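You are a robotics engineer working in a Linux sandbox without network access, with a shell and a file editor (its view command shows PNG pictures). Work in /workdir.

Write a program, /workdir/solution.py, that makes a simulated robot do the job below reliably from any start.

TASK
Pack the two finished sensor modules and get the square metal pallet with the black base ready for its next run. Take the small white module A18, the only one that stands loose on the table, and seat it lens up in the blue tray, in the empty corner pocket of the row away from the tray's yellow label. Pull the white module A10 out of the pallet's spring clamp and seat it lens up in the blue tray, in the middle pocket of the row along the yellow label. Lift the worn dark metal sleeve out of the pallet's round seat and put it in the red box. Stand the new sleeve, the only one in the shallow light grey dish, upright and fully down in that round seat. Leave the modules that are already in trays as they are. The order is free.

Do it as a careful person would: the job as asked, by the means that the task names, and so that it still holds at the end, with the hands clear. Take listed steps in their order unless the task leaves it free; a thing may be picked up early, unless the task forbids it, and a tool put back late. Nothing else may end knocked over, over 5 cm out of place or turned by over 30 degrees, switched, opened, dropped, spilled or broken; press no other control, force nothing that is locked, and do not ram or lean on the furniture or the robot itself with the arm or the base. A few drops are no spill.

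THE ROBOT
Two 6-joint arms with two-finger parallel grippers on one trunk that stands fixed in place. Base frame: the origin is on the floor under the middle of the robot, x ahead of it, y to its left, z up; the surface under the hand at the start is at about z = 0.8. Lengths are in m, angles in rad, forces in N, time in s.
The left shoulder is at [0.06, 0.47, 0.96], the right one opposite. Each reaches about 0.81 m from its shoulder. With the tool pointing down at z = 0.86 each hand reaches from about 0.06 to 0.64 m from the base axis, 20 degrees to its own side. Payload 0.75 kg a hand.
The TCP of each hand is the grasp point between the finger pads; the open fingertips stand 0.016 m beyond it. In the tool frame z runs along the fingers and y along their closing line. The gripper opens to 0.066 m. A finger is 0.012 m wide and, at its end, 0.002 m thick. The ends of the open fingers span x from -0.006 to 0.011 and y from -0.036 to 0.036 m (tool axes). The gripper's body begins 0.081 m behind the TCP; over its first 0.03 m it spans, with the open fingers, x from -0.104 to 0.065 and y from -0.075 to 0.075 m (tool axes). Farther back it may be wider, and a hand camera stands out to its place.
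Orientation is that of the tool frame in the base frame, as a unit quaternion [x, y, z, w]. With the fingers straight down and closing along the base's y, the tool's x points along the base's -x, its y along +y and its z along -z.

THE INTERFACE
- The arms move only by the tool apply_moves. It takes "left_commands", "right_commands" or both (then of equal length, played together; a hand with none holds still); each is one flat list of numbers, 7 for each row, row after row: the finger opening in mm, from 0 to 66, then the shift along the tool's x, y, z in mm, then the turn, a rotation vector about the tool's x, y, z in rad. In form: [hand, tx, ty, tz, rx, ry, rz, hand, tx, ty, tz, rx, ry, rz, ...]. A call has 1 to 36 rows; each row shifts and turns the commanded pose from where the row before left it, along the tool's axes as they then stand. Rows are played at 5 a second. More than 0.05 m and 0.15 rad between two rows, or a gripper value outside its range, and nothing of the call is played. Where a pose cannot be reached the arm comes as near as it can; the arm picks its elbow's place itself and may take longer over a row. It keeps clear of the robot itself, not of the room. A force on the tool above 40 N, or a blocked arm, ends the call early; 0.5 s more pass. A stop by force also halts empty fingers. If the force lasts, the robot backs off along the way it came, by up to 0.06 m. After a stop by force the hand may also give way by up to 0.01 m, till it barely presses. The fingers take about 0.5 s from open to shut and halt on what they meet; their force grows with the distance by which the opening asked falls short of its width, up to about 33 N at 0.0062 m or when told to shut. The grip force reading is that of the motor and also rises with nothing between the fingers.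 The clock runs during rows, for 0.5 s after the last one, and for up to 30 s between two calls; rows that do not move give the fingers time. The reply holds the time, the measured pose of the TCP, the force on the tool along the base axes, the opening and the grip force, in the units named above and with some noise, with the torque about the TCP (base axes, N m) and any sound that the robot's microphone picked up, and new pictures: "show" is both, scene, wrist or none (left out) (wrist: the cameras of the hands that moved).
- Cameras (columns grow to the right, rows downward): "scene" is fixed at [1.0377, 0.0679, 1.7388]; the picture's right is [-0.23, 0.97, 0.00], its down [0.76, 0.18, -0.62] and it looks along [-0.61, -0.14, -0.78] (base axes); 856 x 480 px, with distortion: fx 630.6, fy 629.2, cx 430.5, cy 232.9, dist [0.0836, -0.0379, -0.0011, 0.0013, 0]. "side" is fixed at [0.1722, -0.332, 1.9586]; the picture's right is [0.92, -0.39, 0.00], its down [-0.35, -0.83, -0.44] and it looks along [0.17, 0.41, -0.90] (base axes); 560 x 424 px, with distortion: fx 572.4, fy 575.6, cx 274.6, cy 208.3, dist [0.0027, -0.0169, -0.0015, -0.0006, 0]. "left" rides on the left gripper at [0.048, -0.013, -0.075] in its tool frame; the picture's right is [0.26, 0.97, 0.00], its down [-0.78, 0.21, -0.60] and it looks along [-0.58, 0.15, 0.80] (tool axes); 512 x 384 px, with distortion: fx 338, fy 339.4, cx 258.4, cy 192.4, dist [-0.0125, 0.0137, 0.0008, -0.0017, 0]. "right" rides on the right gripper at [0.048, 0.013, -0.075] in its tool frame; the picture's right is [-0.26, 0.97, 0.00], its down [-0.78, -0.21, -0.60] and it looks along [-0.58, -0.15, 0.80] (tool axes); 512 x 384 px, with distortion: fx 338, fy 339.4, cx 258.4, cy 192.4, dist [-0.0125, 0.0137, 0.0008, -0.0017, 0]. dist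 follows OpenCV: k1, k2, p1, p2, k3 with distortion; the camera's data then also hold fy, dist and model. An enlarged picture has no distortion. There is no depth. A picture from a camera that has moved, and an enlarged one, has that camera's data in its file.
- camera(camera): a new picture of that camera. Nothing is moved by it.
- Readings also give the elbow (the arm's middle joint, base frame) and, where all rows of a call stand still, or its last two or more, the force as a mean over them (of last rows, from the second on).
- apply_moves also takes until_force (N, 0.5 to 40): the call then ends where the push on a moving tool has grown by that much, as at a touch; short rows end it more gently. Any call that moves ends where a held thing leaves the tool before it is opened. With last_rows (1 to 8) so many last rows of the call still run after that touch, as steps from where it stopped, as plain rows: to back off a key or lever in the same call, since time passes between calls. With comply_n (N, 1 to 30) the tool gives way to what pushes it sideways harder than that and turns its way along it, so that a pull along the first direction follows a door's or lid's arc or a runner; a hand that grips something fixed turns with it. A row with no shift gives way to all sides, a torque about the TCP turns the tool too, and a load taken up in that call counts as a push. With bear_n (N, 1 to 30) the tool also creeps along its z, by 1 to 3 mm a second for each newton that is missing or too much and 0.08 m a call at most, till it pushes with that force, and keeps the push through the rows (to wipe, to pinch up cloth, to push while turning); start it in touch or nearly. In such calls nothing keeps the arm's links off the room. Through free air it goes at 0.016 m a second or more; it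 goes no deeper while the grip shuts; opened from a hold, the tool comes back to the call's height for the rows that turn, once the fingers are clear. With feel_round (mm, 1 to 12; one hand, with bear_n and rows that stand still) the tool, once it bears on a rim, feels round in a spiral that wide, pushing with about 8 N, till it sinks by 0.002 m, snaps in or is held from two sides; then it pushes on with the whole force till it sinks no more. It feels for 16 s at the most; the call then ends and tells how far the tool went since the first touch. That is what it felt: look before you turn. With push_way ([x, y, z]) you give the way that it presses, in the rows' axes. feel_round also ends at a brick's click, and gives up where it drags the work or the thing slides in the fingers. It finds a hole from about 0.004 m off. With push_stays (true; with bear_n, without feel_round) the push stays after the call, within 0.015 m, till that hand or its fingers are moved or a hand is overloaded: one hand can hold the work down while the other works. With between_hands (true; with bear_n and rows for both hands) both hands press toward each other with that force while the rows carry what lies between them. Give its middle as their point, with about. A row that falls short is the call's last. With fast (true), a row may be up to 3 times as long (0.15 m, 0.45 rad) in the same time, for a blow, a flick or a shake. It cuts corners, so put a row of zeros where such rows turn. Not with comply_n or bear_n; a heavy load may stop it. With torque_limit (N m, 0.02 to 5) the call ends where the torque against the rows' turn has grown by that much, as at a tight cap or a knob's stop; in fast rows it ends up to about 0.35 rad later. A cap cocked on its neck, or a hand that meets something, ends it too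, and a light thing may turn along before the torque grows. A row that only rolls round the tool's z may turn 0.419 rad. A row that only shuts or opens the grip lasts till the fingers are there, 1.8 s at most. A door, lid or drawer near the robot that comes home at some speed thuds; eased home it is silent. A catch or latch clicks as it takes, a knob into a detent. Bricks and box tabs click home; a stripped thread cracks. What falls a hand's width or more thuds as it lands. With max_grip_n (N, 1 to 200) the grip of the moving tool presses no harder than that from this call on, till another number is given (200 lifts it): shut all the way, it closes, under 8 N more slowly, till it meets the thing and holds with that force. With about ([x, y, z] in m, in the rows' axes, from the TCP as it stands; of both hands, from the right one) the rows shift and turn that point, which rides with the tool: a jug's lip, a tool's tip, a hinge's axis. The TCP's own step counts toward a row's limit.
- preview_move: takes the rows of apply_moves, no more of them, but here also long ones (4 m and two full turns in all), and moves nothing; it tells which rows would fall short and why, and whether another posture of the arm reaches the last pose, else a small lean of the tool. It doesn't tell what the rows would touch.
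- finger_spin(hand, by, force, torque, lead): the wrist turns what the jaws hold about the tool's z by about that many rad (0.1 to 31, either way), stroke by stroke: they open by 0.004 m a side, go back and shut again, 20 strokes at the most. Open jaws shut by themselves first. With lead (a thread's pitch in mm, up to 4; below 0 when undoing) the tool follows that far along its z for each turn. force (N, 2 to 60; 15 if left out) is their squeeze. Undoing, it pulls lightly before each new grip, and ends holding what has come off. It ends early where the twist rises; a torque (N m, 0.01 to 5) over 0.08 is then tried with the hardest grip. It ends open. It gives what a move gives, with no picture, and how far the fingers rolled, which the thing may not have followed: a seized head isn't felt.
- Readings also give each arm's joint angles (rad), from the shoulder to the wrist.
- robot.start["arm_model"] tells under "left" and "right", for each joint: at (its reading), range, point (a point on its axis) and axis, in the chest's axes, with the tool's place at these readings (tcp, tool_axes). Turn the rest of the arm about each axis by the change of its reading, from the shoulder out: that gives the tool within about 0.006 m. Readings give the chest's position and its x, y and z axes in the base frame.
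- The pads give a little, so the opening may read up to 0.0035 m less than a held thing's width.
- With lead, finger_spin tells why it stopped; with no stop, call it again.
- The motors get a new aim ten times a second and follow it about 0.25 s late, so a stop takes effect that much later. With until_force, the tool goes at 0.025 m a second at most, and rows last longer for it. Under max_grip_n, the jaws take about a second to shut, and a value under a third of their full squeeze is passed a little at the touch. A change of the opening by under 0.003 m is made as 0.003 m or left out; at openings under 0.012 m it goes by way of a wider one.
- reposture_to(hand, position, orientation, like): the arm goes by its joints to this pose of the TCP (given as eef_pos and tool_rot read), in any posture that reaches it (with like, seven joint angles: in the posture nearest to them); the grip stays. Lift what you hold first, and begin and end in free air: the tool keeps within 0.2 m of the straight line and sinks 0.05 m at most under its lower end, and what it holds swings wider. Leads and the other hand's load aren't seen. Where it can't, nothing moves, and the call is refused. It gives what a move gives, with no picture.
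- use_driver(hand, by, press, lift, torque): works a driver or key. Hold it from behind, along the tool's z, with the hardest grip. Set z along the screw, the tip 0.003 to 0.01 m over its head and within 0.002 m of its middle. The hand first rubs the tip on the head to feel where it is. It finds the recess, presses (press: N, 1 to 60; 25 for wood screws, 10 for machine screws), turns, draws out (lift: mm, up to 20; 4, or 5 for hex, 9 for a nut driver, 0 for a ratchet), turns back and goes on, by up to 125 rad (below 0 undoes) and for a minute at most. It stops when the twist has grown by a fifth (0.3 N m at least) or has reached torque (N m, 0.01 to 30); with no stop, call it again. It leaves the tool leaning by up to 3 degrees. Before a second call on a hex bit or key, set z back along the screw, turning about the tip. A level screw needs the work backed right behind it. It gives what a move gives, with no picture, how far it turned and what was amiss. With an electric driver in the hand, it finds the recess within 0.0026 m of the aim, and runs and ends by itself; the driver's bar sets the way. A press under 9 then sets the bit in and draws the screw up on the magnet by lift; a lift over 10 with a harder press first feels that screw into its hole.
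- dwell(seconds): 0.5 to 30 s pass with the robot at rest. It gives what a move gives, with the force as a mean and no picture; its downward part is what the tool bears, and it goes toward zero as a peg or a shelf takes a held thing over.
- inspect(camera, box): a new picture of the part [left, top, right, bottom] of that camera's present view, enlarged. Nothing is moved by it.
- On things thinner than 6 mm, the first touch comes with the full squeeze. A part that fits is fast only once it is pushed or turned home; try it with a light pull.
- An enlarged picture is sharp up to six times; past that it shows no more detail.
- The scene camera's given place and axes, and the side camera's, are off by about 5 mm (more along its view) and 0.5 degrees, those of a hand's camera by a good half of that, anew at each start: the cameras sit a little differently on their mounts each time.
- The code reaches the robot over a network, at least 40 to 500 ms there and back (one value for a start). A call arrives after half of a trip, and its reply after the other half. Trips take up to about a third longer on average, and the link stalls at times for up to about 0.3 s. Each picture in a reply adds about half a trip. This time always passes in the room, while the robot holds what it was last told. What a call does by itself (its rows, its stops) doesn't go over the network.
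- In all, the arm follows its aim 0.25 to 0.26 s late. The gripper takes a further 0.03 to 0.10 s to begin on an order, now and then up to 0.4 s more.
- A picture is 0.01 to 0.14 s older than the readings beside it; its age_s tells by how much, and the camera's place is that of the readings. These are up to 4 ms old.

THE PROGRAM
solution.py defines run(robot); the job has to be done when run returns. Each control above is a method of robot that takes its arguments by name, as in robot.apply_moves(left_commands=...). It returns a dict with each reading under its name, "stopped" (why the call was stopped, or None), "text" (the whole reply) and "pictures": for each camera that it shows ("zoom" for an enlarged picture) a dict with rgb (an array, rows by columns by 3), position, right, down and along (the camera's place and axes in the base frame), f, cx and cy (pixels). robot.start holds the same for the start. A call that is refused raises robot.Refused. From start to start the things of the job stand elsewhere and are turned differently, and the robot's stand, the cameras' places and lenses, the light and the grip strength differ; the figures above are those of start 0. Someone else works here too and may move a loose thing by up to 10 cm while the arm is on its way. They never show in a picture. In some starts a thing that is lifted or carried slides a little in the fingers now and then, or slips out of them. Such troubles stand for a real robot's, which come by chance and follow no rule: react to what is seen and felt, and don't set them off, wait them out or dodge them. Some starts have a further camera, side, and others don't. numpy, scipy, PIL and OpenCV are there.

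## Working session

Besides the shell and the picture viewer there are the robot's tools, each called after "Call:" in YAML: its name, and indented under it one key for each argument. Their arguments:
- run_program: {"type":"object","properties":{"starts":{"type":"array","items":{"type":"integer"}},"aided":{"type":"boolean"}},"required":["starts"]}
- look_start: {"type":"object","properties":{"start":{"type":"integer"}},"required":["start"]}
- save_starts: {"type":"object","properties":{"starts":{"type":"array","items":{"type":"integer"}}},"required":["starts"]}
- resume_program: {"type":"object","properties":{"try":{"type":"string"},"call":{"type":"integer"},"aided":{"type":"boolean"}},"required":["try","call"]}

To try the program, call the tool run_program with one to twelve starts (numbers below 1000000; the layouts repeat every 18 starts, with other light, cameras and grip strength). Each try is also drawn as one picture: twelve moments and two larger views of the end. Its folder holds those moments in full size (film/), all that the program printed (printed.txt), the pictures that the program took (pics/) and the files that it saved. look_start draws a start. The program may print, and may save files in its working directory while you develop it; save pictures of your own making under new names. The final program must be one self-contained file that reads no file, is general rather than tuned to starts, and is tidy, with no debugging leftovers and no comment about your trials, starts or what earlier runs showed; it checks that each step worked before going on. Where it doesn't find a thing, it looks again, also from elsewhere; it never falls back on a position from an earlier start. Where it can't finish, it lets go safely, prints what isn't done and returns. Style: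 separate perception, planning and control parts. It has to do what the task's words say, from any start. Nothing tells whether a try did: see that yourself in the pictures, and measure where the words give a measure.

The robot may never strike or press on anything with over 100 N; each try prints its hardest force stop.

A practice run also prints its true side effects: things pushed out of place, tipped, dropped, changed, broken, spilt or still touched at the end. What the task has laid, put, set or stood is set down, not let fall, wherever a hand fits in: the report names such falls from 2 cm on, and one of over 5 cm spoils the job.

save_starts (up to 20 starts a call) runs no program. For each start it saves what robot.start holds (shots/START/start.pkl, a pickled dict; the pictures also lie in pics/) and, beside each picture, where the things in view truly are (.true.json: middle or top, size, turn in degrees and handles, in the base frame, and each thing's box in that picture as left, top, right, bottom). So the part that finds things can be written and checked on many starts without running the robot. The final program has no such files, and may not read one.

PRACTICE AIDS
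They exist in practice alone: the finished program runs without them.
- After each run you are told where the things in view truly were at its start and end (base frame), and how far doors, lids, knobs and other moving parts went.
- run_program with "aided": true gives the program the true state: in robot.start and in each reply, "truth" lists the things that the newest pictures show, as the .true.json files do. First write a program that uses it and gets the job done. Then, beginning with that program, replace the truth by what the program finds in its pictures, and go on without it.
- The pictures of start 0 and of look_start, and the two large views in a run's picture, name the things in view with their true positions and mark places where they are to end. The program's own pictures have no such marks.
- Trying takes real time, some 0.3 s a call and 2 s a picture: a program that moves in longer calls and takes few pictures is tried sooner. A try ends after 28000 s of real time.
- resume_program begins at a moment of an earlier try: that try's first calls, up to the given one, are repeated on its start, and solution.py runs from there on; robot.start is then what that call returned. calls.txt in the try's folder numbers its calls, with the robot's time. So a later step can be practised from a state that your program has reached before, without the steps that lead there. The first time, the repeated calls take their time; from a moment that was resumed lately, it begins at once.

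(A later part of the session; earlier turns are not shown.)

```bash
cd /workdir && cat src/p8_job.py
```

```text
# ======================================================================== the job

class Job:
    STEPS = {"worn": "the worn sleeve in the red box", "A10": "module A10 in its pocket",
             "A18": "module A18 in its pocket", "new": "the new sleeve in the round seat"}
    ATTEMPTS = 20
    LOOKOUTS = np.array(list(itertools.product((0.4, 0.6), (-0.3, -0.1, 0.1, 0.3), [TABLE])))

    def __init__(self, robot):
        self.world = World(robot.start)
        self.planner, self.scout = Planner(self.world), Scout(robot, self.world)
        self.arms = {side: Arm(robot, self.world, side) for side in SIDES}
        self.filled, self.done, self.setbacks = {}, set(), 0

    def rest_joints(self, side):
        inward = -25 * DEG if side == "left" else 25 * DEG
        return joints_for(side, standing(*SHOULDER[side][:2], inward, 0) @ standing(0.22, 0, inward, 1.1)
                          @ pose(rotation=POINTING_DOWN))

    def draw_back(self, side):
        start, rest = self.world.hands[side].joints, self.rest_joints(side)
        self.arms[side].travel([start, np.r_[start[0], rest[1:5], start[5]], rest], show=False)

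    def go(self, side, joints, show=True):
        return self.arms[side].travel(self.planner.route(side, joints), show)

    def park(self, side):
        if np.abs(self.world.hands[side].joints - self.rest_joints(side)).max() > 0.1:
            self.go(side, self.rest_joints(side), show=False)

    def vantages(self, points=()):
        """Views of the bench: from the cameras as they stand with the free hands parked, then from over the points."""
        world = self.world
        free = [side for side, hand in world.hands.items() if not hand.held]
        for side in free:
            self.park(side)
        for camera in (*world.given, *SIDES):
            yield self.scout.look(camera)
        for point in points:
            for side in sorted(SIDES, key=lambda side: (side not in free, np.linalg.norm(point - SHOULDER[side]))):
                try:
                    self.park(SIDES[side == "left"])
                    view = self.go(side, self.planner.viewpoint(side, point, 0.25))
                except Trouble:
                    continue
                yield view
                break

    def survey(self):
        """Maps the bench from afar."""
        world, scout = self.world, self.scout
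        for side in SIDES:
            self.draw_back(side)
        views = list(self.vantages())
        for view in views:
            if view.camera in SIDES:
                world.calibrate(view)
            scout.study(view)
            for name in HOSTS:
                if name not in world:
                    scout.find(view, name)
        scout.find_post(views)
        if "pallet" in world:
            self.load_pallet()
        for view in views:
            for name in ("new", "A18"):
                if name not in world:
                    scout.find(view, name)
            if "tray" in world and len(self.filled) < len(POCKETS):
                self.filled = {**scout.find_in_pockets(view), **self.filled}
        for view in views:
            world.aim(view)
            world.clutter.add(view, world.hulls())

    def load_pallet(self):
        for name, stance in (("A10", CLAMP), ("worn", SEAT)):
            self.world.enter(name, SMALL[name], self.world["pallet"] @ stance,
                             resting(stance, 1.5 * MM, 2 * DEG), "pallet")

    def seek(self, name):
        """Looks for a thing that is not on the map, from one place after another."""
        world = self.world
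        points = list(world.clutter.least_seen(self.LOOKOUTS))
        if name in world.lost:
            points.insert(0, np.append(world[name][:2, 3], TABLE))
        for view in self.vantages(points):
            self.scout.study(view)
            if self.scout.find(view, name):
                return
        raise Impasse(f"{name} cannot be found")

    def require(self, *names):
        for name in names:
            if name not in self.world:
                self.seek(name)
                if name == "pallet" and "A10" not in self.world.hosts:
                    self.load_pallet()

    def empty_corner(self):
        """The corner pocket of the row away from the label that had no module in it."""
        views = self.vantages([self.world["tray"][:3, 3]])
        while not any(corner in self.filled for corner in ((1, -1), (1, 1))):
            view = next(views, None)
            if view is None:
                raise Impasse("the tray's corner pockets cannot be seen")
            self.filled = {**self.scout.find_in_pockets(view), **self.filled}
        return min(((1, -1), (1, 1)), key=lambda corner: self.filled.get(corner, 0.5))

    def check(self, view, name, share=0.0):
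        """Learns from the hand's view, which has to show a thing if that share of it should be in sight."""
        world = self.world
        if world.hosts[name]:
            self.check(view, world.hosts[name], share=0.3)
        world.unsettle(name, 0.25 * MM, 0.25 * MM / world.kinds[name].radius)
        if world.in_sight(view, name) < share:
            world.observe(view, name, least=World.CLEAR)
        elif not (world.observe(view, name) or world.observe_widely(view, name)):
            world.distrust(view.camera)
            raise Lost(name)

    def take_bearings(self, side, name, grasp):
        """Shows the hand's camera the large things near a thing, till the arm's error is known well there."""
        world = self.world
        nearest = sorted((other for other in HOSTS if other in world),
                         key=lambda other: np.linalg.norm(world[other][:3, 3] - world[name][:3, 3]))
        for other in nearest[:2]:
            if world.doubt(side, world.joints_for(side, world[name] @ grasp.pose), name) > 7 * MM:
                with contextlib.suppress(Trouble):
                    self.scout.study(self.go(side, self.planner.viewpoint(side, world[other][:3, 3], 0.25)))

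    def check_held(self, view, in_touch=False):
        hand = self.world.hands[view.camera]
        if hand.opening < 4 * MM:
            raise Lost(hand.held)
        self.world.observe_held(view, in_touch)

    def check_carried(self, view, place, in_touch=False):
        self.check_held(view, in_touch)
        if place.host:
            self.check(view, place.host, share=0.3)
        else:
            self.scout.study(view)

    def steer(self, side, wanted, point, check, slop):
        """Moves the tool to a pose that the pictures keep correcting, till a point of it is near enough.

        Where a small correction does not overcome the joints' friction, the tool comes down anew.
        """
        world, run_up = self.world, []
        for attempt in range(7):
            check(self.arms[side].glide(*run_up, wanted()))
            miss = apply(world.tool(side), point) - apply(wanted(), point)
            if np.linalg.norm(miss / slop) < 1 + 0.25 * max(attempt - 1, 0):
                return miss
            if attempt > 1 and miss[2] > 5 * MM:
                raise Trouble(f"the {side} hand is held back")
            run_up = [shifted(wanted(), 0.01 * EZ)] if miss[2] < -2 * MM or attempt % 3 == 2 else []
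        raise Trouble(f"the {side} hand does not settle")

    def pick(self, name, grasp, lift=Planner.LIFT):
        world, side = self.world, grasp.side
        arm, hand = self.arms[side], world.hands[side]
        self.planner.intend(side, world[name] @ grasp.pose)
        self.park(SIDES[side == "left"])
        arm.grip(grasp.width + Planner.SPREAD)
        if not world.hosts[name]:
            self.take_bearings(side, name, grasp)

        def wanted(back):
            return lambda: backed(world[name] @ grasp.pose, back)

        def check(view):
            self.check(view, name)

        view = self.go(side, self.planner.standoff(side, wanted(0.085)() @ pose(6 * MM * EX)))
        self.scout.study(view, but=world.hosts[name])
        self.check(view, name, share=0.5)
        self.steer(side, wanted(Planner.BACK), TIP, check, 3 * MM)
        self.steer(side, wanted(0.018), TIP, check, 2 * MM)
        self.steer(side, wanted(0), TIP, check, 1.4 * MM)
        view = arm.grip(0, show=True)
        if not 4 * MM < hand.opening < grasp.width + 2.5 * MM:
            raise Trouble(f"the fingers did not close on {name}")
        world.unsettle(name, *((2 * MM, 25 * DEG) if grasp.roughness else (1.2 * MM, 12 * DEG)))
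        if not grasp.roughness:
            world.centre(side, name, grasp.pose)
        if not world.observe(view, name):
            raise Trouble(f"{name} does not sit between the fingers as planned")
        world.take_hold(view, name)
        self.check_held(arm.glide(shifted(world.tool(side), lift * EZ), pace=6 * MM, free=False))

    def over(self, side, place, shift):
        """The tool's pose at which what it holds is off its place by this shift."""
        return shifted(place.pose(self.world), shift) @ inverse(self.world.hands[side].hold)

    def hover(self, side, place, shift, slop, in_touch=False):
        self.steer(side, lambda: self.over(side, place, shift), self.world.hands[side].hold[:3, 3],
                   lambda view: self.check_carried(view, place, in_touch), slop)

    def lower_into(self, side, place):
        """Lowers the held thing into its place.

        It is led in from the shoulder's side, since the soft arm drifts outward on its way down. Where it
        meets the rim instead, it is aimed a little aside and has to sink well below that height.
        """
        world, arm, hand = self.world, self.arms[side], self.world.hands[side]

        def offset():
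            return world[hand.held][:3, 3] - place.pose(world)[:3, 3]

        aim = Aim(place.leeway, place.pose(world)[:3, 3] - apply(self.over(side, place, 0 * EZ), hand.mount[:3, 3]))
        sunk, inward = 2.2 * MM, unit((SHOULDER[side] - place.pose(world)[:3, 3]) * (1, 1, 0))
        for lead in (0.4 * MM, 1.1 * MM, 1.1 * MM):
            lateral = aim.best() + lead * inward
            self.hover(side, place, (place.rim + 0.012) * EZ, 2.5 * MM)
            self.hover(side, place, lateral + (place.rim + 0.0025) * EZ, (0.45 * place.leeway,) * 2 + (2 * MM,), True)
            for depth in (0.5 * MM, 2.5 * MM):
                if offset()[2] > MM:
                    view = arm.glide(self.over(side, place, lateral - depth * EZ), pace=1.2 * MM, free=False)
                    self.check_carried(view, place, in_touch=True)
            if offset()[2] < sunk:
                return
            sunk = min(sunk, offset()[2] - 2 * MM)
            aim.failed(offset())
        raise Trouble(f"{hand.held} does not go down into its place")

    def lower_onto_table(self, side, place):
        """The bare table gives the hand no sight of its height, so the thing is lowered till it holds the hand back."""
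        world, arm = self.world, self.arms[side]
        self.hover(side, place, 0.015 * EZ, 3 * MM)
        for height in np.arange(7, -22, -4) * MM:
            before, wanted = world.tool(side)[2, 3], self.over(side, place, height * EZ)
            arm.glide(wanted, pace=3 * MM, show=False, free=False)
            if world.tool(side)[2, 3] > max(wanted[2, 3] + 3.5 * MM, before - 1.5 * MM):
                self.check_held(arm.glide(world.tool(side), free=False), in_touch=True)
                world.touch(side, TABLE)
                return
        raise Trouble("the table cannot be felt")

    def put(self, side, place, straight=False):
        world, arm, hand = self.world, self.arms[side], self.world.hands[side]
        name = hand.held
        self.planner.intend(side, self.over(side, place, 0 * EZ))
        if not straight:
            view = self.go(side, self.planner.standoff(side, self.over(side, place, (Planner.LIFT + 0.005) * EZ)))
            if place.host:
                self.scout.study(view, but=place.host)
            self.check_carried(view, place)
        if place.host:
            self.lower_into(side, place)
        else:
            self.lower_onto_table(side, place)
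        world.let_go(arm.grip(hand.opening + 9 * MM, show=True), place.host, place.pose(world)[2, 3])
        self.check(arm.glide(backed(world.tool(side), Planner.BACK)), name)

    def recover(self):
        """Opens empty fingers and takes the hands up from the things."""
        world = self.world
        for side, hand in world.hands.items():
            arm, tool = self.arms[side], world.tool(side)
            if hand.held and hand.opening < 4 * MM:
                world.lose(hand.held)
            with contextlib.suppress(Trouble):
                if not hand.held and arm.opening == 0:
                    arm.grip(hand.opening + 9 * MM)
                if tool[2, 3] < TABLE + 0.1:
                    arm.glide(shifted(tool, 0.04 * EZ) if hand.held else backed(tool, 0.05), show=False)

    def goal(self, name):
        self.require("pallet", *{"worn": ["box"], "new": ["dish"]}.get(name, ["tray"]))
        if name == "worn":
            return Tub("box")
        if name == "new":
            if self.world.hosts["worn"] == "pallet":
                raise Impasse("the round seat is not free")
            return Place("pallet", SEAT, 4.2 * MM, 1.3 * MM)
        return Place("tray", POCKETS[(-1, 0) if name == "A10" else self.empty_corner()], 4 * MM, 1.5 * MM)

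    def haul(self, name):
        """Draws a module that stands out of reach of every grasp a little way along, just off the table."""
        world = self.world
        plan = SMALL[name] is MODULE and not world.hosts[name] and self.planner.haul(name)
        if not plan:
            raise Lost(name, "cannot be taken where it seems to be")
        pinch, end = plan
        self.pick(name, pinch, lift=0.01)
        T = end @ world.hands[pinch.side].hold
        self.put(pinch.side, Place(None, levelled(T)), straight=True)

    def advance(self, name, goal):
        """Takes a thing up, or puts it down at its goal or on the way there."""
        plan = self.planner.carriage(name, goal)
        hand = self.world.holder(name)
        if hand:
            self.put(hand.side, plan[1] if plan else self.planner.refuge(hand.side))
        elif plan:
            self.pick(name, plan[0])
        else:
            self.haul(name)

    def attempt(self, step, *arguments):
        """Does a step, and makes ready for another if it goes wrong; whether there is any use in going on."""
        try:
            step(*arguments)
        except Trouble as trouble:
            print(trouble)
            self.setbacks += 1
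            self.planner.failed()
            if isinstance(trouble, Lost):
                self.world.lose(trouble.name)
            self.recover()
            return not isinstance(trouble, Impasse)
        return True

    def work_on(self, name):
        goal = self.goal(name)
        self.require(*(other for other in HOSTS if other in self.world.lost), name)
        if not self.world.holder(name) and goal.holds(self.world, name):
            self.done.add(name)
        else:
            self.advance(name, goal)

    def set_down(self, side):
        self.put(side, self.planner.refuge(side))

    def reorient(self):
        """Forgets what was learned about the free arms, and checks the map against the view from afar."""
        world = self.world
        view = next(self.vantages())
        for side, hand in world.hands.items():
            if not hand.held:
                world.forget(side)
        for name in ("tray", "box", "dish"):
            if name in world and self.scout.misses(view, name, share=0.4):
                world.lose(name)

    def achieve(self, name):
        """Works on a thing till it is at its goal; failing that, leaves it standing somewhere safe."""
        before = self.setbacks
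        for _ in range(self.ATTEMPTS):
            if self.setbacks >= before + 3:
                self.attempt(self.reorient)
                before = self.setbacks
            if name in self.done or not self.attempt(self.work_on, name):
                break
        for side, hand in 3 * list(self.world.hands.items()):
            if hand.held:
                self.attempt(self.set_down, side)

    def review(self):
        """Looks once more, with the hands out of the way, whether the things are still where they were put."""
        view = next(self.vantages())
        self.scout.study(view)
        for name in sorted(self.done):
            if self.scout.misses(view, name, share=0.8):
                self.done.remove(name)
                raise Lost(name)

    def run(self):
        self.attempt(self.survey)
        for _ in range(2):
            if len(self.done) < len(self.STEPS):
                for name in self.STEPS:
                    self.achieve(name)
                self.attempt(self.review)
        for side in SIDES:
            self.attempt(self.park, side)
        for name, step in self.STEPS.items():
            if name not in self.done:
                print("Not done:", step)


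def run(robot):
    Job(robot).run()
```

```bash
cd /workdir && cat src/p6_planning.py
```

```text
# ======================================================================== planning

class Trouble(Exception):
    """A step did not come out as it should."""


class Impasse(Trouble):
    """Trying again would not help."""


class Lost(Trouble):
    """A thing has to be looked for anew."""

    def __init__(self, name, why="is not where it was"):
        super().__init__(f"{name} {why}")
        self.name = name


class Place:
    """Where a thing is to stand: a pose on a host, or on the table, with a rim of some height round it."""

    def __init__(self, host, stance, rim=0.0, leeway=5 * MM):
        self.host, self.stance, self.rim, self.leeway = host, stance, rim, leeway

    def pose(self, world):
        return world[self.host] @ self.stance if self.host else self.stance

    def holds(self, world, name):
        """Whether a thing stands here, upright and fully down."""
        T = inverse(self.pose(world)) @ world[name]
        return np.linalg.norm(T[:2, 3]) < self.leeway + 1.5 * MM and abs(T[2, 3]) < 2 * MM and lean(T) < 4 * DEG

    def turned(self, angle):
        return Place(self.host, self.stance @ standing(0, 0, angle, 0), self.rim, self.leeway)


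class Tub(Place):
    """A place where a thing may lie in any way."""

    def __init__(self, host):
        super().__init__(host, pose(FLOORS[host] * EZ), leeway=12 * MM)

    def holds(self, world, name):
        return world.hosts[name] == self.host


class Aim:
    """Where to aim within a rim, given the offsets at which a thing did not go in."""

    def __init__(self, leeway, sight):
        line = np.linspace(-4 * MM, 4 * MM, 21)
        self.leeway, self.errors = leeway, np.array(list(itertools.product(line, line)))
        along = self.errors @ unit(sight[:2])
        self.odds = np.exp(-0.5 * (((self.errors ** 2).sum(axis=1) - 0.7 * along ** 2) / (0.7 * MM) ** 2))

    def _fits(self, offsets):
        excess = np.linalg.norm(offsets[..., None, :] + self.errors, axis=-1) - self.leeway
        return 1 / (1 + np.exp(excess / (0.2 * MM)))

    def best(self):
        return np.append(self.errors[(self._fits(self.errors) @ self.odds).argmax()], 0)

    def failed(self, offset):
        self.odds *= 1.02 - self._fits(offset[:2])


class Grasp:
    """An arm, the pose of its tool in a thing's frame, and the thing's width between the fingers.

    Its `roughness` is a cost, for fingers that do not lie flat on the sides of a module's body.
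    """

    def __init__(self, side, T, width, roughness=0.0):
        self.side, self.pose, self.width, self.roughness = side, T, width, roughness

    def turned(self, angle):
        return Grasp(self.side, standing(0, 0, angle, 0) @ self.pose, self.width, self.roughness)


def grasps_from(ways, overreach=0):
    """Grasps by either arm at every tilt, for ways given as turn, lowest point (mm), width (mm) and roughness.

    A tilted pad reaches past that point by the overreach, so that a thin round part cannot squirt out.
    """
    grasps = []
    for side, (turn, lowest, width, roughness), tilt in itertools.product(SIDES, ways, np.arange(-60, 61, 5) * DEG):
        R = rot(turn * EZ) @ rot(tilt * EY) @ POINTING_DOWN
        tip = (lowest + overreach * R[:, 2] * (1, 1, 0) + 5 * abs(math.sin(tilt)) * EZ) * MM
        grasps.append(Grasp(side, pose(tip - R @ TIP, R), width * MM, roughness))
    return grasps


def module_grasps():
    """A module is taken by its body, whose sides the fingers may meet askew, or by its lens tube."""
    body, tube = [], []
    for flip in (0, math.pi):
        for turn, low, width, most in ((flip, 5.2, 22, 36), (flip + math.pi / 2, 5.8, 34, 12)):
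            body += [(turn + askew, (0, 0, low), width / math.cos(askew) + 10 * abs(askew), abs(askew) / (8 * DEG))
                     for askew in np.arange(-most, most + 1, 12) * DEG]
        tube += [(FLEX + flip + askew * DEG, (LENS, 0, 19), 9.6, 4 + abs(askew) / 12) for askew in (-12, 0, 12)]
    return grasps_from(body) + grasps_from(tube, overreach=5)


MODULE_GRASPS, SLEEVE_GRASPS = module_grasps(), grasps_from([(0, (0, 0, 10), 14.6, 0)])
# A pinch on the lens tube from any side may catch the flex cable, and so is not fit to carry a module high.
PINCHES = [pinch for overreach, roughness in ((5, 1), (1, 5)) for pinch in grasps_from(
    [(FLEX + turn, (LENS, 0, 19.5), 14.6, roughness + 3 * math.sin(turn) ** 2) for turn in np.arange(0, 360, 10) * DEG],
    overreach)]


def backed(T, distance):
    return T @ pose(-distance * EZ)


def surface_points(solids, spacing):
    points = []
    for solid in solids:
        for corners in solid.corners[ConvexHull(solid.corners).simplices]:
            n = math.ceil(1.5 * np.linalg.norm(corners - np.roll(corners, 1, axis=0), axis=1).max() / spacing)
            points.append(np.array([(i, j, n - i - j) for i in range(n + 1) for j in range(n + 1 - i)]) @ corners / n)
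    points = np.vstack(points)
    spaced = points[np.unique(np.round(points / spacing), axis=0, return_index=True)[1]]
    return np.vstack([spaced] + [solid.corners for solid in solids])


FINGER_POINTS = np.vstack([surface_points(finger_solids(0)[:1], 4 * MM), surface_points(finger_solids(0)[1:2], 9 * MM)])
PALM_POINTS = {side: surface_points(palm_solids(side), 14 * MM) for side in SIDES}


class Room:
    """Tells how freely one arm stands among the things."""

    def __init__(self, world, side, opening, solids, but=None, caution=1.0, stroke=0.0):
        self.world, self.side, self.solids = world, side, [PLATFORM] + solids
        self.bounds = np.array([(solid.corners.min(axis=0), solid.corners.max(axis=0)) for solid in self.solids])
        tip = FINGER_POINTS[FINGER_POINTS[:, 2] > TIP[2] - 5 * MM]
        finger = np.vstack([FINGER_POINTS, tip - stroke / 4 * EY]) + opening / 2 * EY
        self.points = np.vstack([finger, finger * (1, -1, 1), PALM_POINTS[side]])
        hand = world.hands[side]
        if hand.held and hand.held != but:
            self.points = np.vstack([self.points, apply(hand.hold, world.kinds[hand.held].corners)])
        self.depths = np.maximum(TIP[2] - self.points[:, 2], 0)
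        self.margins = np.r_[0.4 * MM + caution * 0.05 * self.depths, np.full(8, 0.06)]
        self.at_tips = np.r_[self.depths < 12 * MM, np.zeros(8, bool)]

    def slack(self, q):
        """Spare room at the fingertips and at the rest of the arm, and the room above unknown things."""
        _, fore, tool = self.world.frames(self.side, q)
        points = np.vstack([apply(tool, self.points), apply(fore, np.linspace(0, FOREARM, 8)[:, None] * EZ)])
        heights = points[:, 2] - TABLE
        distances = heights.copy()
        near = ((self.bounds[:, 0] < points.max(axis=0) + 0.1)
                & (self.bounds[:, 1] > points.min(axis=0) - 0.1)).all(axis=1)
        for index in np.flatnonzero(near):
            close = points[:, 2] - self.margins < self.bounds[index, 1, 2] + 0.04
            distances[close] = np.minimum(distances[close], self.solids[index].distance(points[close]))
        distances -= self.margins
        unknown = self.world.clutter.at(self.world.clutter.heights, points)
        return (distances[self.at_tips].min(), distances[~self.at_tips].min(),
                np.where(unknown > 0, heights - unknown, 1).min())

    def hides(self, eye, point):
        return any(solid.hides(eye, point[None], 0)[0] for solid in self.solids)

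    def crowding(self, q, wanted):
        """From 0, with the wanted room all round, to 1 where the arm is about to touch something."""
        tips, rest, above = self.slack(q)
        return max(0, 1 - min(tips, rest) / wanted, min(0.7, 0.6 - above / 0.025))


def in_reach(q):
    return within_limits(q, 0.08) & (q[..., 2] > STRAIGHT_ELBOW + 0.36)


def strain(q):
    """What it costs to stand with the elbow nearly straight or the wrist far turned."""
    stretch = np.maximum(0.8 + STRAIGHT_ELBOW - q[..., 2], 0)
    twisted, rolled = np.abs(q[..., 3]), np.abs(q[..., 5])
    return ((stretch / 0.18) ** 2 + 0.5 * np.maximum(twisted - 0.5, 0)
            + 0.02 * rolled ** 2 + (np.maximum(rolled - 2.6, 0) / 0.2) ** 2)


def between(corners, step):
    """Joint angles along straight stretches between the corners, at most `step` apart."""
    return np.vstack([corners[0]] + [np.linspace(a, b, math.ceil(np.abs(b - a).max() / step + 1e-9) + 1)[1:]
                                     for a, b in zip(corners, corners[1:])])


class Planner:
    """Chooses grasps, places to put a thing down on the way, viewpoints and routes."""

    BACK, LIFT, SPREAD, DETOUR = 0.05, 0.035, 13 * MM, 6.0

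    def __init__(self, world):
        self.world = world
        self.random = np.random.default_rng(0)
        self.failures, self.intent = {side: [] for side in SIDES}, None

    def intend(self, side, T):
        self.intent = side, T

    def failed(self):
        """Notes that the work at the intended tool pose went wrong, so that others are preferred from now on."""
        if self.intent:
            self.failures[self.intent[0]].append(self.intent[1])
        self.intent = None

    def _awkwardness(self, side, T):
        """What it costs to work at tool poses of any array shape, leaving the things aside."""
        q = self.world.joints_for(side, np.stack([T, backed(T, self.BACK), shifted(T, self.LIFT * EZ)]))
        tilt = np.arccos(np.clip(-T[..., 2, 2], -1, 1))
        sight = unit(TIP - self.world.hands[side].mount[:3, 3])
        grazing = np.arccos(np.clip(-T[..., 2, :3] @ sight, -1, 1))
        cost = ((tilt / (28 * DEG)) ** 2 + (np.maximum(grazing - 45 * DEG, 0) / (25 * DEG)) ** 2 + strain(q).max(axis=0)
                + 0.02 * (q[0, ..., 5] - self.world.hands[side].joints[5]) ** 2)
        for failure in self.failures[side]:
            D = inverse(failure) @ T
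            cost += 2.5 * (np.linalg.norm(D[..., :3, 3], axis=-1) < 0.03) * (np.trace(D, axis1=-2, axis2=-1) > 3.8)
        return np.where(in_reach(q).all(axis=0) & (tilt < 63 * DEG) & (np.abs(T[..., 2, 1]) < 0.48), cost, np.inf)

    def _tightness(self, room, place, grasp):
        """What it costs to work with a grasp at a place, for the things that stand round it or hide it."""
        T = place @ grasp.pose
        poses = np.stack([T, backed(T, 0.4 * self.BACK), backed(T, self.BACK), shifted(T, self.LIFT * EZ)])
        least = np.full(3, np.inf)
        for q in self.world.joints_for(room.side, poses):
            least = np.minimum(least, room.slack(q))
            if least[1] < 0 or least[0] < -1.5 * MM:
                return np.inf
        tips, rest, above = least
        eye = apply(T, self.world.hands[room.side].mount[:3, 3])
        return (max(-tips, 0) / MM + 3 * max(1 - rest / (9 * MM), 0) ** 2 + min(max(0.005 - above, 0) / 0.005, 5)
                + 8 * room.hides(eye, apply(place, 0.01 * EZ)))

    def _rooms(self, name, caution):
        """Gives, for a grasp of a thing, the room that its arm has with the fingers open."""
        rooms = functools.cache(lambda side, width: Room(
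            self.world, side, width + self.SPREAD, self.world.hulls(name), name, caution, self.SPREAD))
        return lambda grasp: rooms(grasp.side, grasp.width)

    def _easiest(self, T, grasps, rooms, most):
        """For each arm, the easiest of the grasps that can take a thing at T."""
        found = []
        for side in SIDES:
            own = [grasp for grasp in grasps if grasp.side == side]
            costs = self._awkwardness(side, T @ np.array([grasp.pose for grasp in own])) + [g.roughness for g in own]
            easiest = (own[index] for index in np.argsort(costs)[:np.isfinite(costs).sum()])
            found += itertools.islice((grasp for grasp in easiest if self._tightness(rooms(grasp), T, grasp) < 8), most)
        return found

    def _free_spots(self, name, turns):
        """Places on the bare table, well away from the things but no nearer to its edges than they are."""
        world, clutter = self.world, self.world.clutter
        corners = {other: apply(world[other], world.kinds[other].corners) for other in world.lying_about()}
        feet = np.vstack([points[points[:, 2] < TABLE + 0.01, :2] for points in corners.values()])
        ground = ConvexHull(np.vstack([feet, feet * (0, 1) + (feet[:, 0].min() + 0.02, 0)]))
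        free = cv2.erode(np.uint8(clutter.bare), np.ones((7, 7))).astype(bool)[::3, ::3]
        spots = np.c_[clutter.places[::3, ::3][free], np.full(free.sum(), TABLE + 2 * MM)]
        spots = spots[(spots[:, :2] @ ground.equations[:, :2].T + ground.equations[:, 2]).max(axis=1) < 0]
        for other in set(corners) - {name}:
            for solid in world.kinds[other].hull:
                spots = spots[solid.moved(world[other]).distance(spots) > 0.04]
        places = [Place(None, standing(x, y)) for x, y, _ in thinned(spots, 36)] + [Place("pallet", PALLET_TOP)]
        return [place.turned(turn) for place in places for turn in turns]

    def refuge(self, side):
        """The easiest free place for what a hand holds."""
        world, hand = self.world, self.world.hands[side]
        grasp = Grasp(side, inverse(hand.hold), hand.opening)
        room = self._rooms(hand.held, 1.0)(grasp)
        places = self._free_spots(hand.held, np.arange(0, 360, 15) * DEG)
        poses = np.array([place.pose(world) for place in places])
        costs = self._awkwardness(side, poses @ grasp.pose)
        for index in np.argsort(costs)[:np.isfinite(costs).sum()]:
            if self._tightness(room, poses[index], grasp) < 8:
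                return places[index]
        return Place(*world.rests[hand.held])

    def _cheapest(self, costs, known, tightness):
        """The first two legs of the cheapest way from place 0 to place 1, straight or with one stop; or None.

        A leg is a grasp, a place and a turn. Costs that are not `known` get their tightness added as needed.
        """
        while True:
            best = costs.min(axis=2)
            there, onward = best[:, :1] + best, best + best[:, 1:2] + self.DETOUR
            onward[:, 1] = 0
            totals = there.min(axis=0) + onward.min(axis=0)
            stop = 1 + totals[1:].argmin()
            if not np.isfinite(totals[stop]):
                return None
            first, second = there[:, stop].argmin(), onward[:, stop].argmin()
            legs = [(first, 0), (first, stop)] + [(second, stop), (second, 1)] * int(stop > 1)
            legs = [(g, p, costs[g, p].argmin()) for g, p in legs]
            if all(known[leg] for leg in legs):
                return legs[:2]
            for leg in legs:
                if not known[leg]:
                    costs[leg], known[leg] = costs[leg] + tightness(*leg), True

    def carriage(self, name, goal):
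        """The next grasp for a thing, and where to put it with that: at the goal, or where it can be taken anew."""
        return self._carriage(name, goal, 1.0) or self._carriage(name, goal, 0.3)

    def _carriage(self, name, goal, caution):
        world, kind, rooms = self.world, self.world.kinds[name], self._rooms(name, caution)
        grasps = [grasp for grasp in (MODULE_GRASPS if kind is MODULE else SLEEVE_GRASPS) if not grasp.roughness]
        holder = world.holder(name)
        if holder:
            grasps.insert(0, Grasp(holder.side, inverse(holder.hold), holder.opening))
        elif kind is MODULE and (caution < 1 or not world.hosts[name]):
            grasps += self._easiest(world[name], [grasp for grasp in MODULE_GRASPS if grasp.roughness], rooms, 25)
        places = [Place(None, world[name]), goal]
        places += self._free_spots(name, np.arange(0, 360, 30) * DEG if kind.period else [0])
        if kind.period:
            turns = np.array([(0, math.pi * (place is goal)) for place in places])
        else:
            turns = np.tile(np.arange(0, 360, 15) * DEG, (len(places), 1))
        poses = np.array([[place.turned(turn).pose(world) for turn in row] for place, row in zip(places, turns)])
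        costs = np.full((len(grasps),) + turns.shape, np.inf)
        for grasp, row in zip(grasps, costs):
            row[:2] = self._awkwardness(grasp.side, poses[:2] @ grasp.pose) + grasp.roughness
            if np.isfinite(row).any() or holder and grasp is grasps[0]:
                row[2:] = self._awkwardness(grasp.side, poses[2:] @ grasp.pose)
        costs[:, 1] *= 2.5 if goal.leeway < 3 * MM else 1
        known = np.zeros(costs.shape, bool)
        if holder:
            costs[1:, 0], costs[0, 0], known[0, 0] = np.inf, 0, True
        legs = self._cheapest(costs, known, lambda g, p, t: self._tightness(rooms(grasps[g]), poses[p, t], grasps[g]))
        if legs is None:
            return None
        taken, put = turns[legs[0][1:]], turns[legs[1][1:]]
        return grasps[legs[0][0]].turned(taken), places[legs[1][1]].turned(put - taken)

    def _free_shifts(self, name):
        """Short straight ways over the table along which a module touches nothing."""
        world = self.world
        start, solids = world[name][:3, 3] + 2 * MM * EZ, world.hulls(name)
        for length, angle in itertools.product((0.025, 0.05, 0.075, 0.1), np.arange(0, 360, 20) * DEG):
            shift = rot(angle * EZ) @ EX * length
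            way = start + np.linspace(0, 1, 11)[:, None] * shift
            gaps = np.min([solid.distance(way) for solid in solids], axis=0)
            if (gaps.min() > min(0.028, gaps[0] - 0.5 * MM) and gaps[-1] > 0.03
                    and world.clutter.at(world.clutter.heights, way[5:]).max() < 0.005):
                yield shift

    def haul(self, name):
        """A pinch for a module that no grasp reaches, and the tool's pose where it has come within reach; or None."""
        return self._haul(name, 1.0) or self._haul(name, 0.3)

    def _haul(self, name, caution):
        T, rooms = self.world[name], self._rooms(name, caution)
        pinches = self._easiest(T, PINCHES, rooms, 6)
        grasps, count = pinches + [grasp for grasp in MODULE_GRASPS if not grasp.roughness], len(pinches)
        poses = np.array([T, T] + [shifted(T, shift) @ standing(0, 0, turn, 0) for shift in self._free_shifts(name)
                                   for turn in np.arange(-40, 41, 20) * DEG])
        costs = np.array([self._awkwardness(g.side, poses @ g.pose) + g.roughness for g in grasps])[..., None]
        known = np.zeros(costs.shape, bool)
        costs[:count, 1], costs[count:, 0], costs[count:, 1], known[count:, 1] = np.inf, np.inf, 0, True

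        def tightness(g, p, _):
            passed = [T @ twist(difference(T, poses[p]) * share) for share in ((0.5, 1) if g < count else (1,))]
            return max(self._tightness(rooms(grasps[g]), place, grasps[g]) for place in passed)

        legs = self._cheapest(costs, known, tightness)
        return legs and (grasps[legs[0][0]], poses[legs[1][1]] @ grasps[legs[0][0]].pose)

    def room(self, side):
        world = self.world
        return Room(world, side, world.hands[side].opening, world.hulls() + world.arm_solids(SIDES[side == "left"]))

    def roomiest(self, side, poses, costs, wanted):
        """The joints for the cheapest of these tool poses, counting in how crowded they are."""
        room, best = self.room(side), (np.inf, None)
        joints = self.world.joints_for(side, np.array(poses))
        costs = costs + strain(joints)
        for index in np.argsort(costs):
            if costs[index] < best[0] and in_reach(joints[index]):
                crowding = room.crowding(joints[index], wanted)
                if crowding < 1 and costs[index] + 5 * crowding < best[0]:
                    best = costs[index] + 5 * crowding, joints[index]
        if best[1] is None:
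            raise Trouble(f"no free place for the {side} hand")
        return best[1]

    def standoff(self, side, T):
        """Joints for a pose near T that leaves room for what is not yet known and keeps the work in view."""
        shifts = np.array(list(itertools.product(*[np.arange(-3, 4) * 0.012] * 2, (0, 0.012, 0.03))))
        costs = np.linalg.norm(shifts, axis=1) / 0.02 + np.maximum(-shifts @ T[:3, 0], 0) / 0.008
        return self.roomiest(side, [shifted(T, shift) for shift in shifts], costs, 0.022)

    def viewpoint(self, side, point, distance):
        """Joints at which the hand's camera has a free view of a point."""
        hand = self.world.hands[side]
        sight = hand.mount[:3, :3] @ unit([0, -0.2, 1])
        outward = unit((point - SHOULDER[side]) * (1, 1, 0))
        room = self.room(side)
        poses, costs = [], []
        for yaw, tilt, scale in itertools.product(np.arange(12) * 30 * DEG, np.arange(4) * 15 * DEG, (1, 1.3, 1.7)):
            R = rot(tilt * np.cross(outward, EZ)) @ rot(yaw * EZ) @ POINTING_DOWN
            eye = point - scale * distance * R @ sight
            if not room.hides(eye, point + 0.03 * EZ):
                poses.append(pose(eye - R @ hand.mount[:3, 3], R))
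                travel = np.abs(self.world.joints_for(side, poses[-1]) - hand.joints).max()
                costs.append((angle_between(R @ sight, -EZ) / (35 * DEG)) ** 2 + 3 * (scale - 1) + 0.3 * travel)
        if not poses:
            raise Trouble("no free view")
        return self.roomiest(side, poses, costs, 0.04)

    def _detours(self, side, start, end):
        def aside(share, up, inward):
            T = self.world.tool(side, start + share * (end - start))
            toward = unit((SHOULDER[side] - T[:3, 3]) * (1, 1, 0))
            q = self.world.joints_for(side, shifted(T, up * EZ + inward * toward))
            return np.clip(q, LOWEST + 0.1, HIGHEST - 0.1)

        yield [start, end]
        for up, inward in itertools.product((0.015, 0.035, 0.06, 0.1, 0.16), (0, 0.04, 0.1, 0.18)):
            for shares in ((0.5,), (0,), (1,), (0, 1), (0.2, 0.8)):
                yield [start] + [aside(share, up, inward) for share in shares] + [end]

    def _scatter(self, start, end):
        for _ in range(150):
            sway = self.random.normal(size=(2, 6)) * (0.3, 0.3, 0.4, 0.15, 0.3, 0.3) * self.random.uniform(0.2, 1)
            yield [start, *np.clip(np.array([start, end]) + sway, LOWEST + 0.1, HIGHEST - 0.1), end]

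    def route(self, side, end):
        """Corners, as joint angles, of a short way to the end that keeps clear of everything."""
        room, start = self.room(side), self.world.hands[side].joints
        ends = [room.crowding(q, 0.025) for q in (start, end)]

        def length(corners):
            tips = self.world.tool(side, between(corners, 0.3))[:, :3, 3]
            return np.linalg.norm(np.diff(tips, axis=0), axis=1).sum() + 0.02 * np.abs(np.diff(corners, axis=0)).sum()

        best = (np.inf, None)
        for candidates in (self._detours(side, start, end), self._scatter(start, end)):
            measured = [(length(corners), corners) for corners in candidates]
            for cost, corners in sorted(measured, key=lambda pair: pair[0]):
                if cost >= best[0]:
                    break
                path = between(corners, 0.04)
                for q in path[self.random.permutation(len(path))]:
                    crowding = room.crowding(q, 0.025)
                    allowed = max(0.85, *(at - 2 * np.abs(q - near).max() + 0.05
                                          for at, near in zip(ends, (start, end))))
                    cost += np.inf if crowding > allowed else 0.12 * crowding ** 2
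                    if cost >= best[0]:
                        break
                else:
                    best = cost, corners
            if best[1] is not None:
                return best[1]
        raise Trouble(f"no free way for the {side} arm")
```

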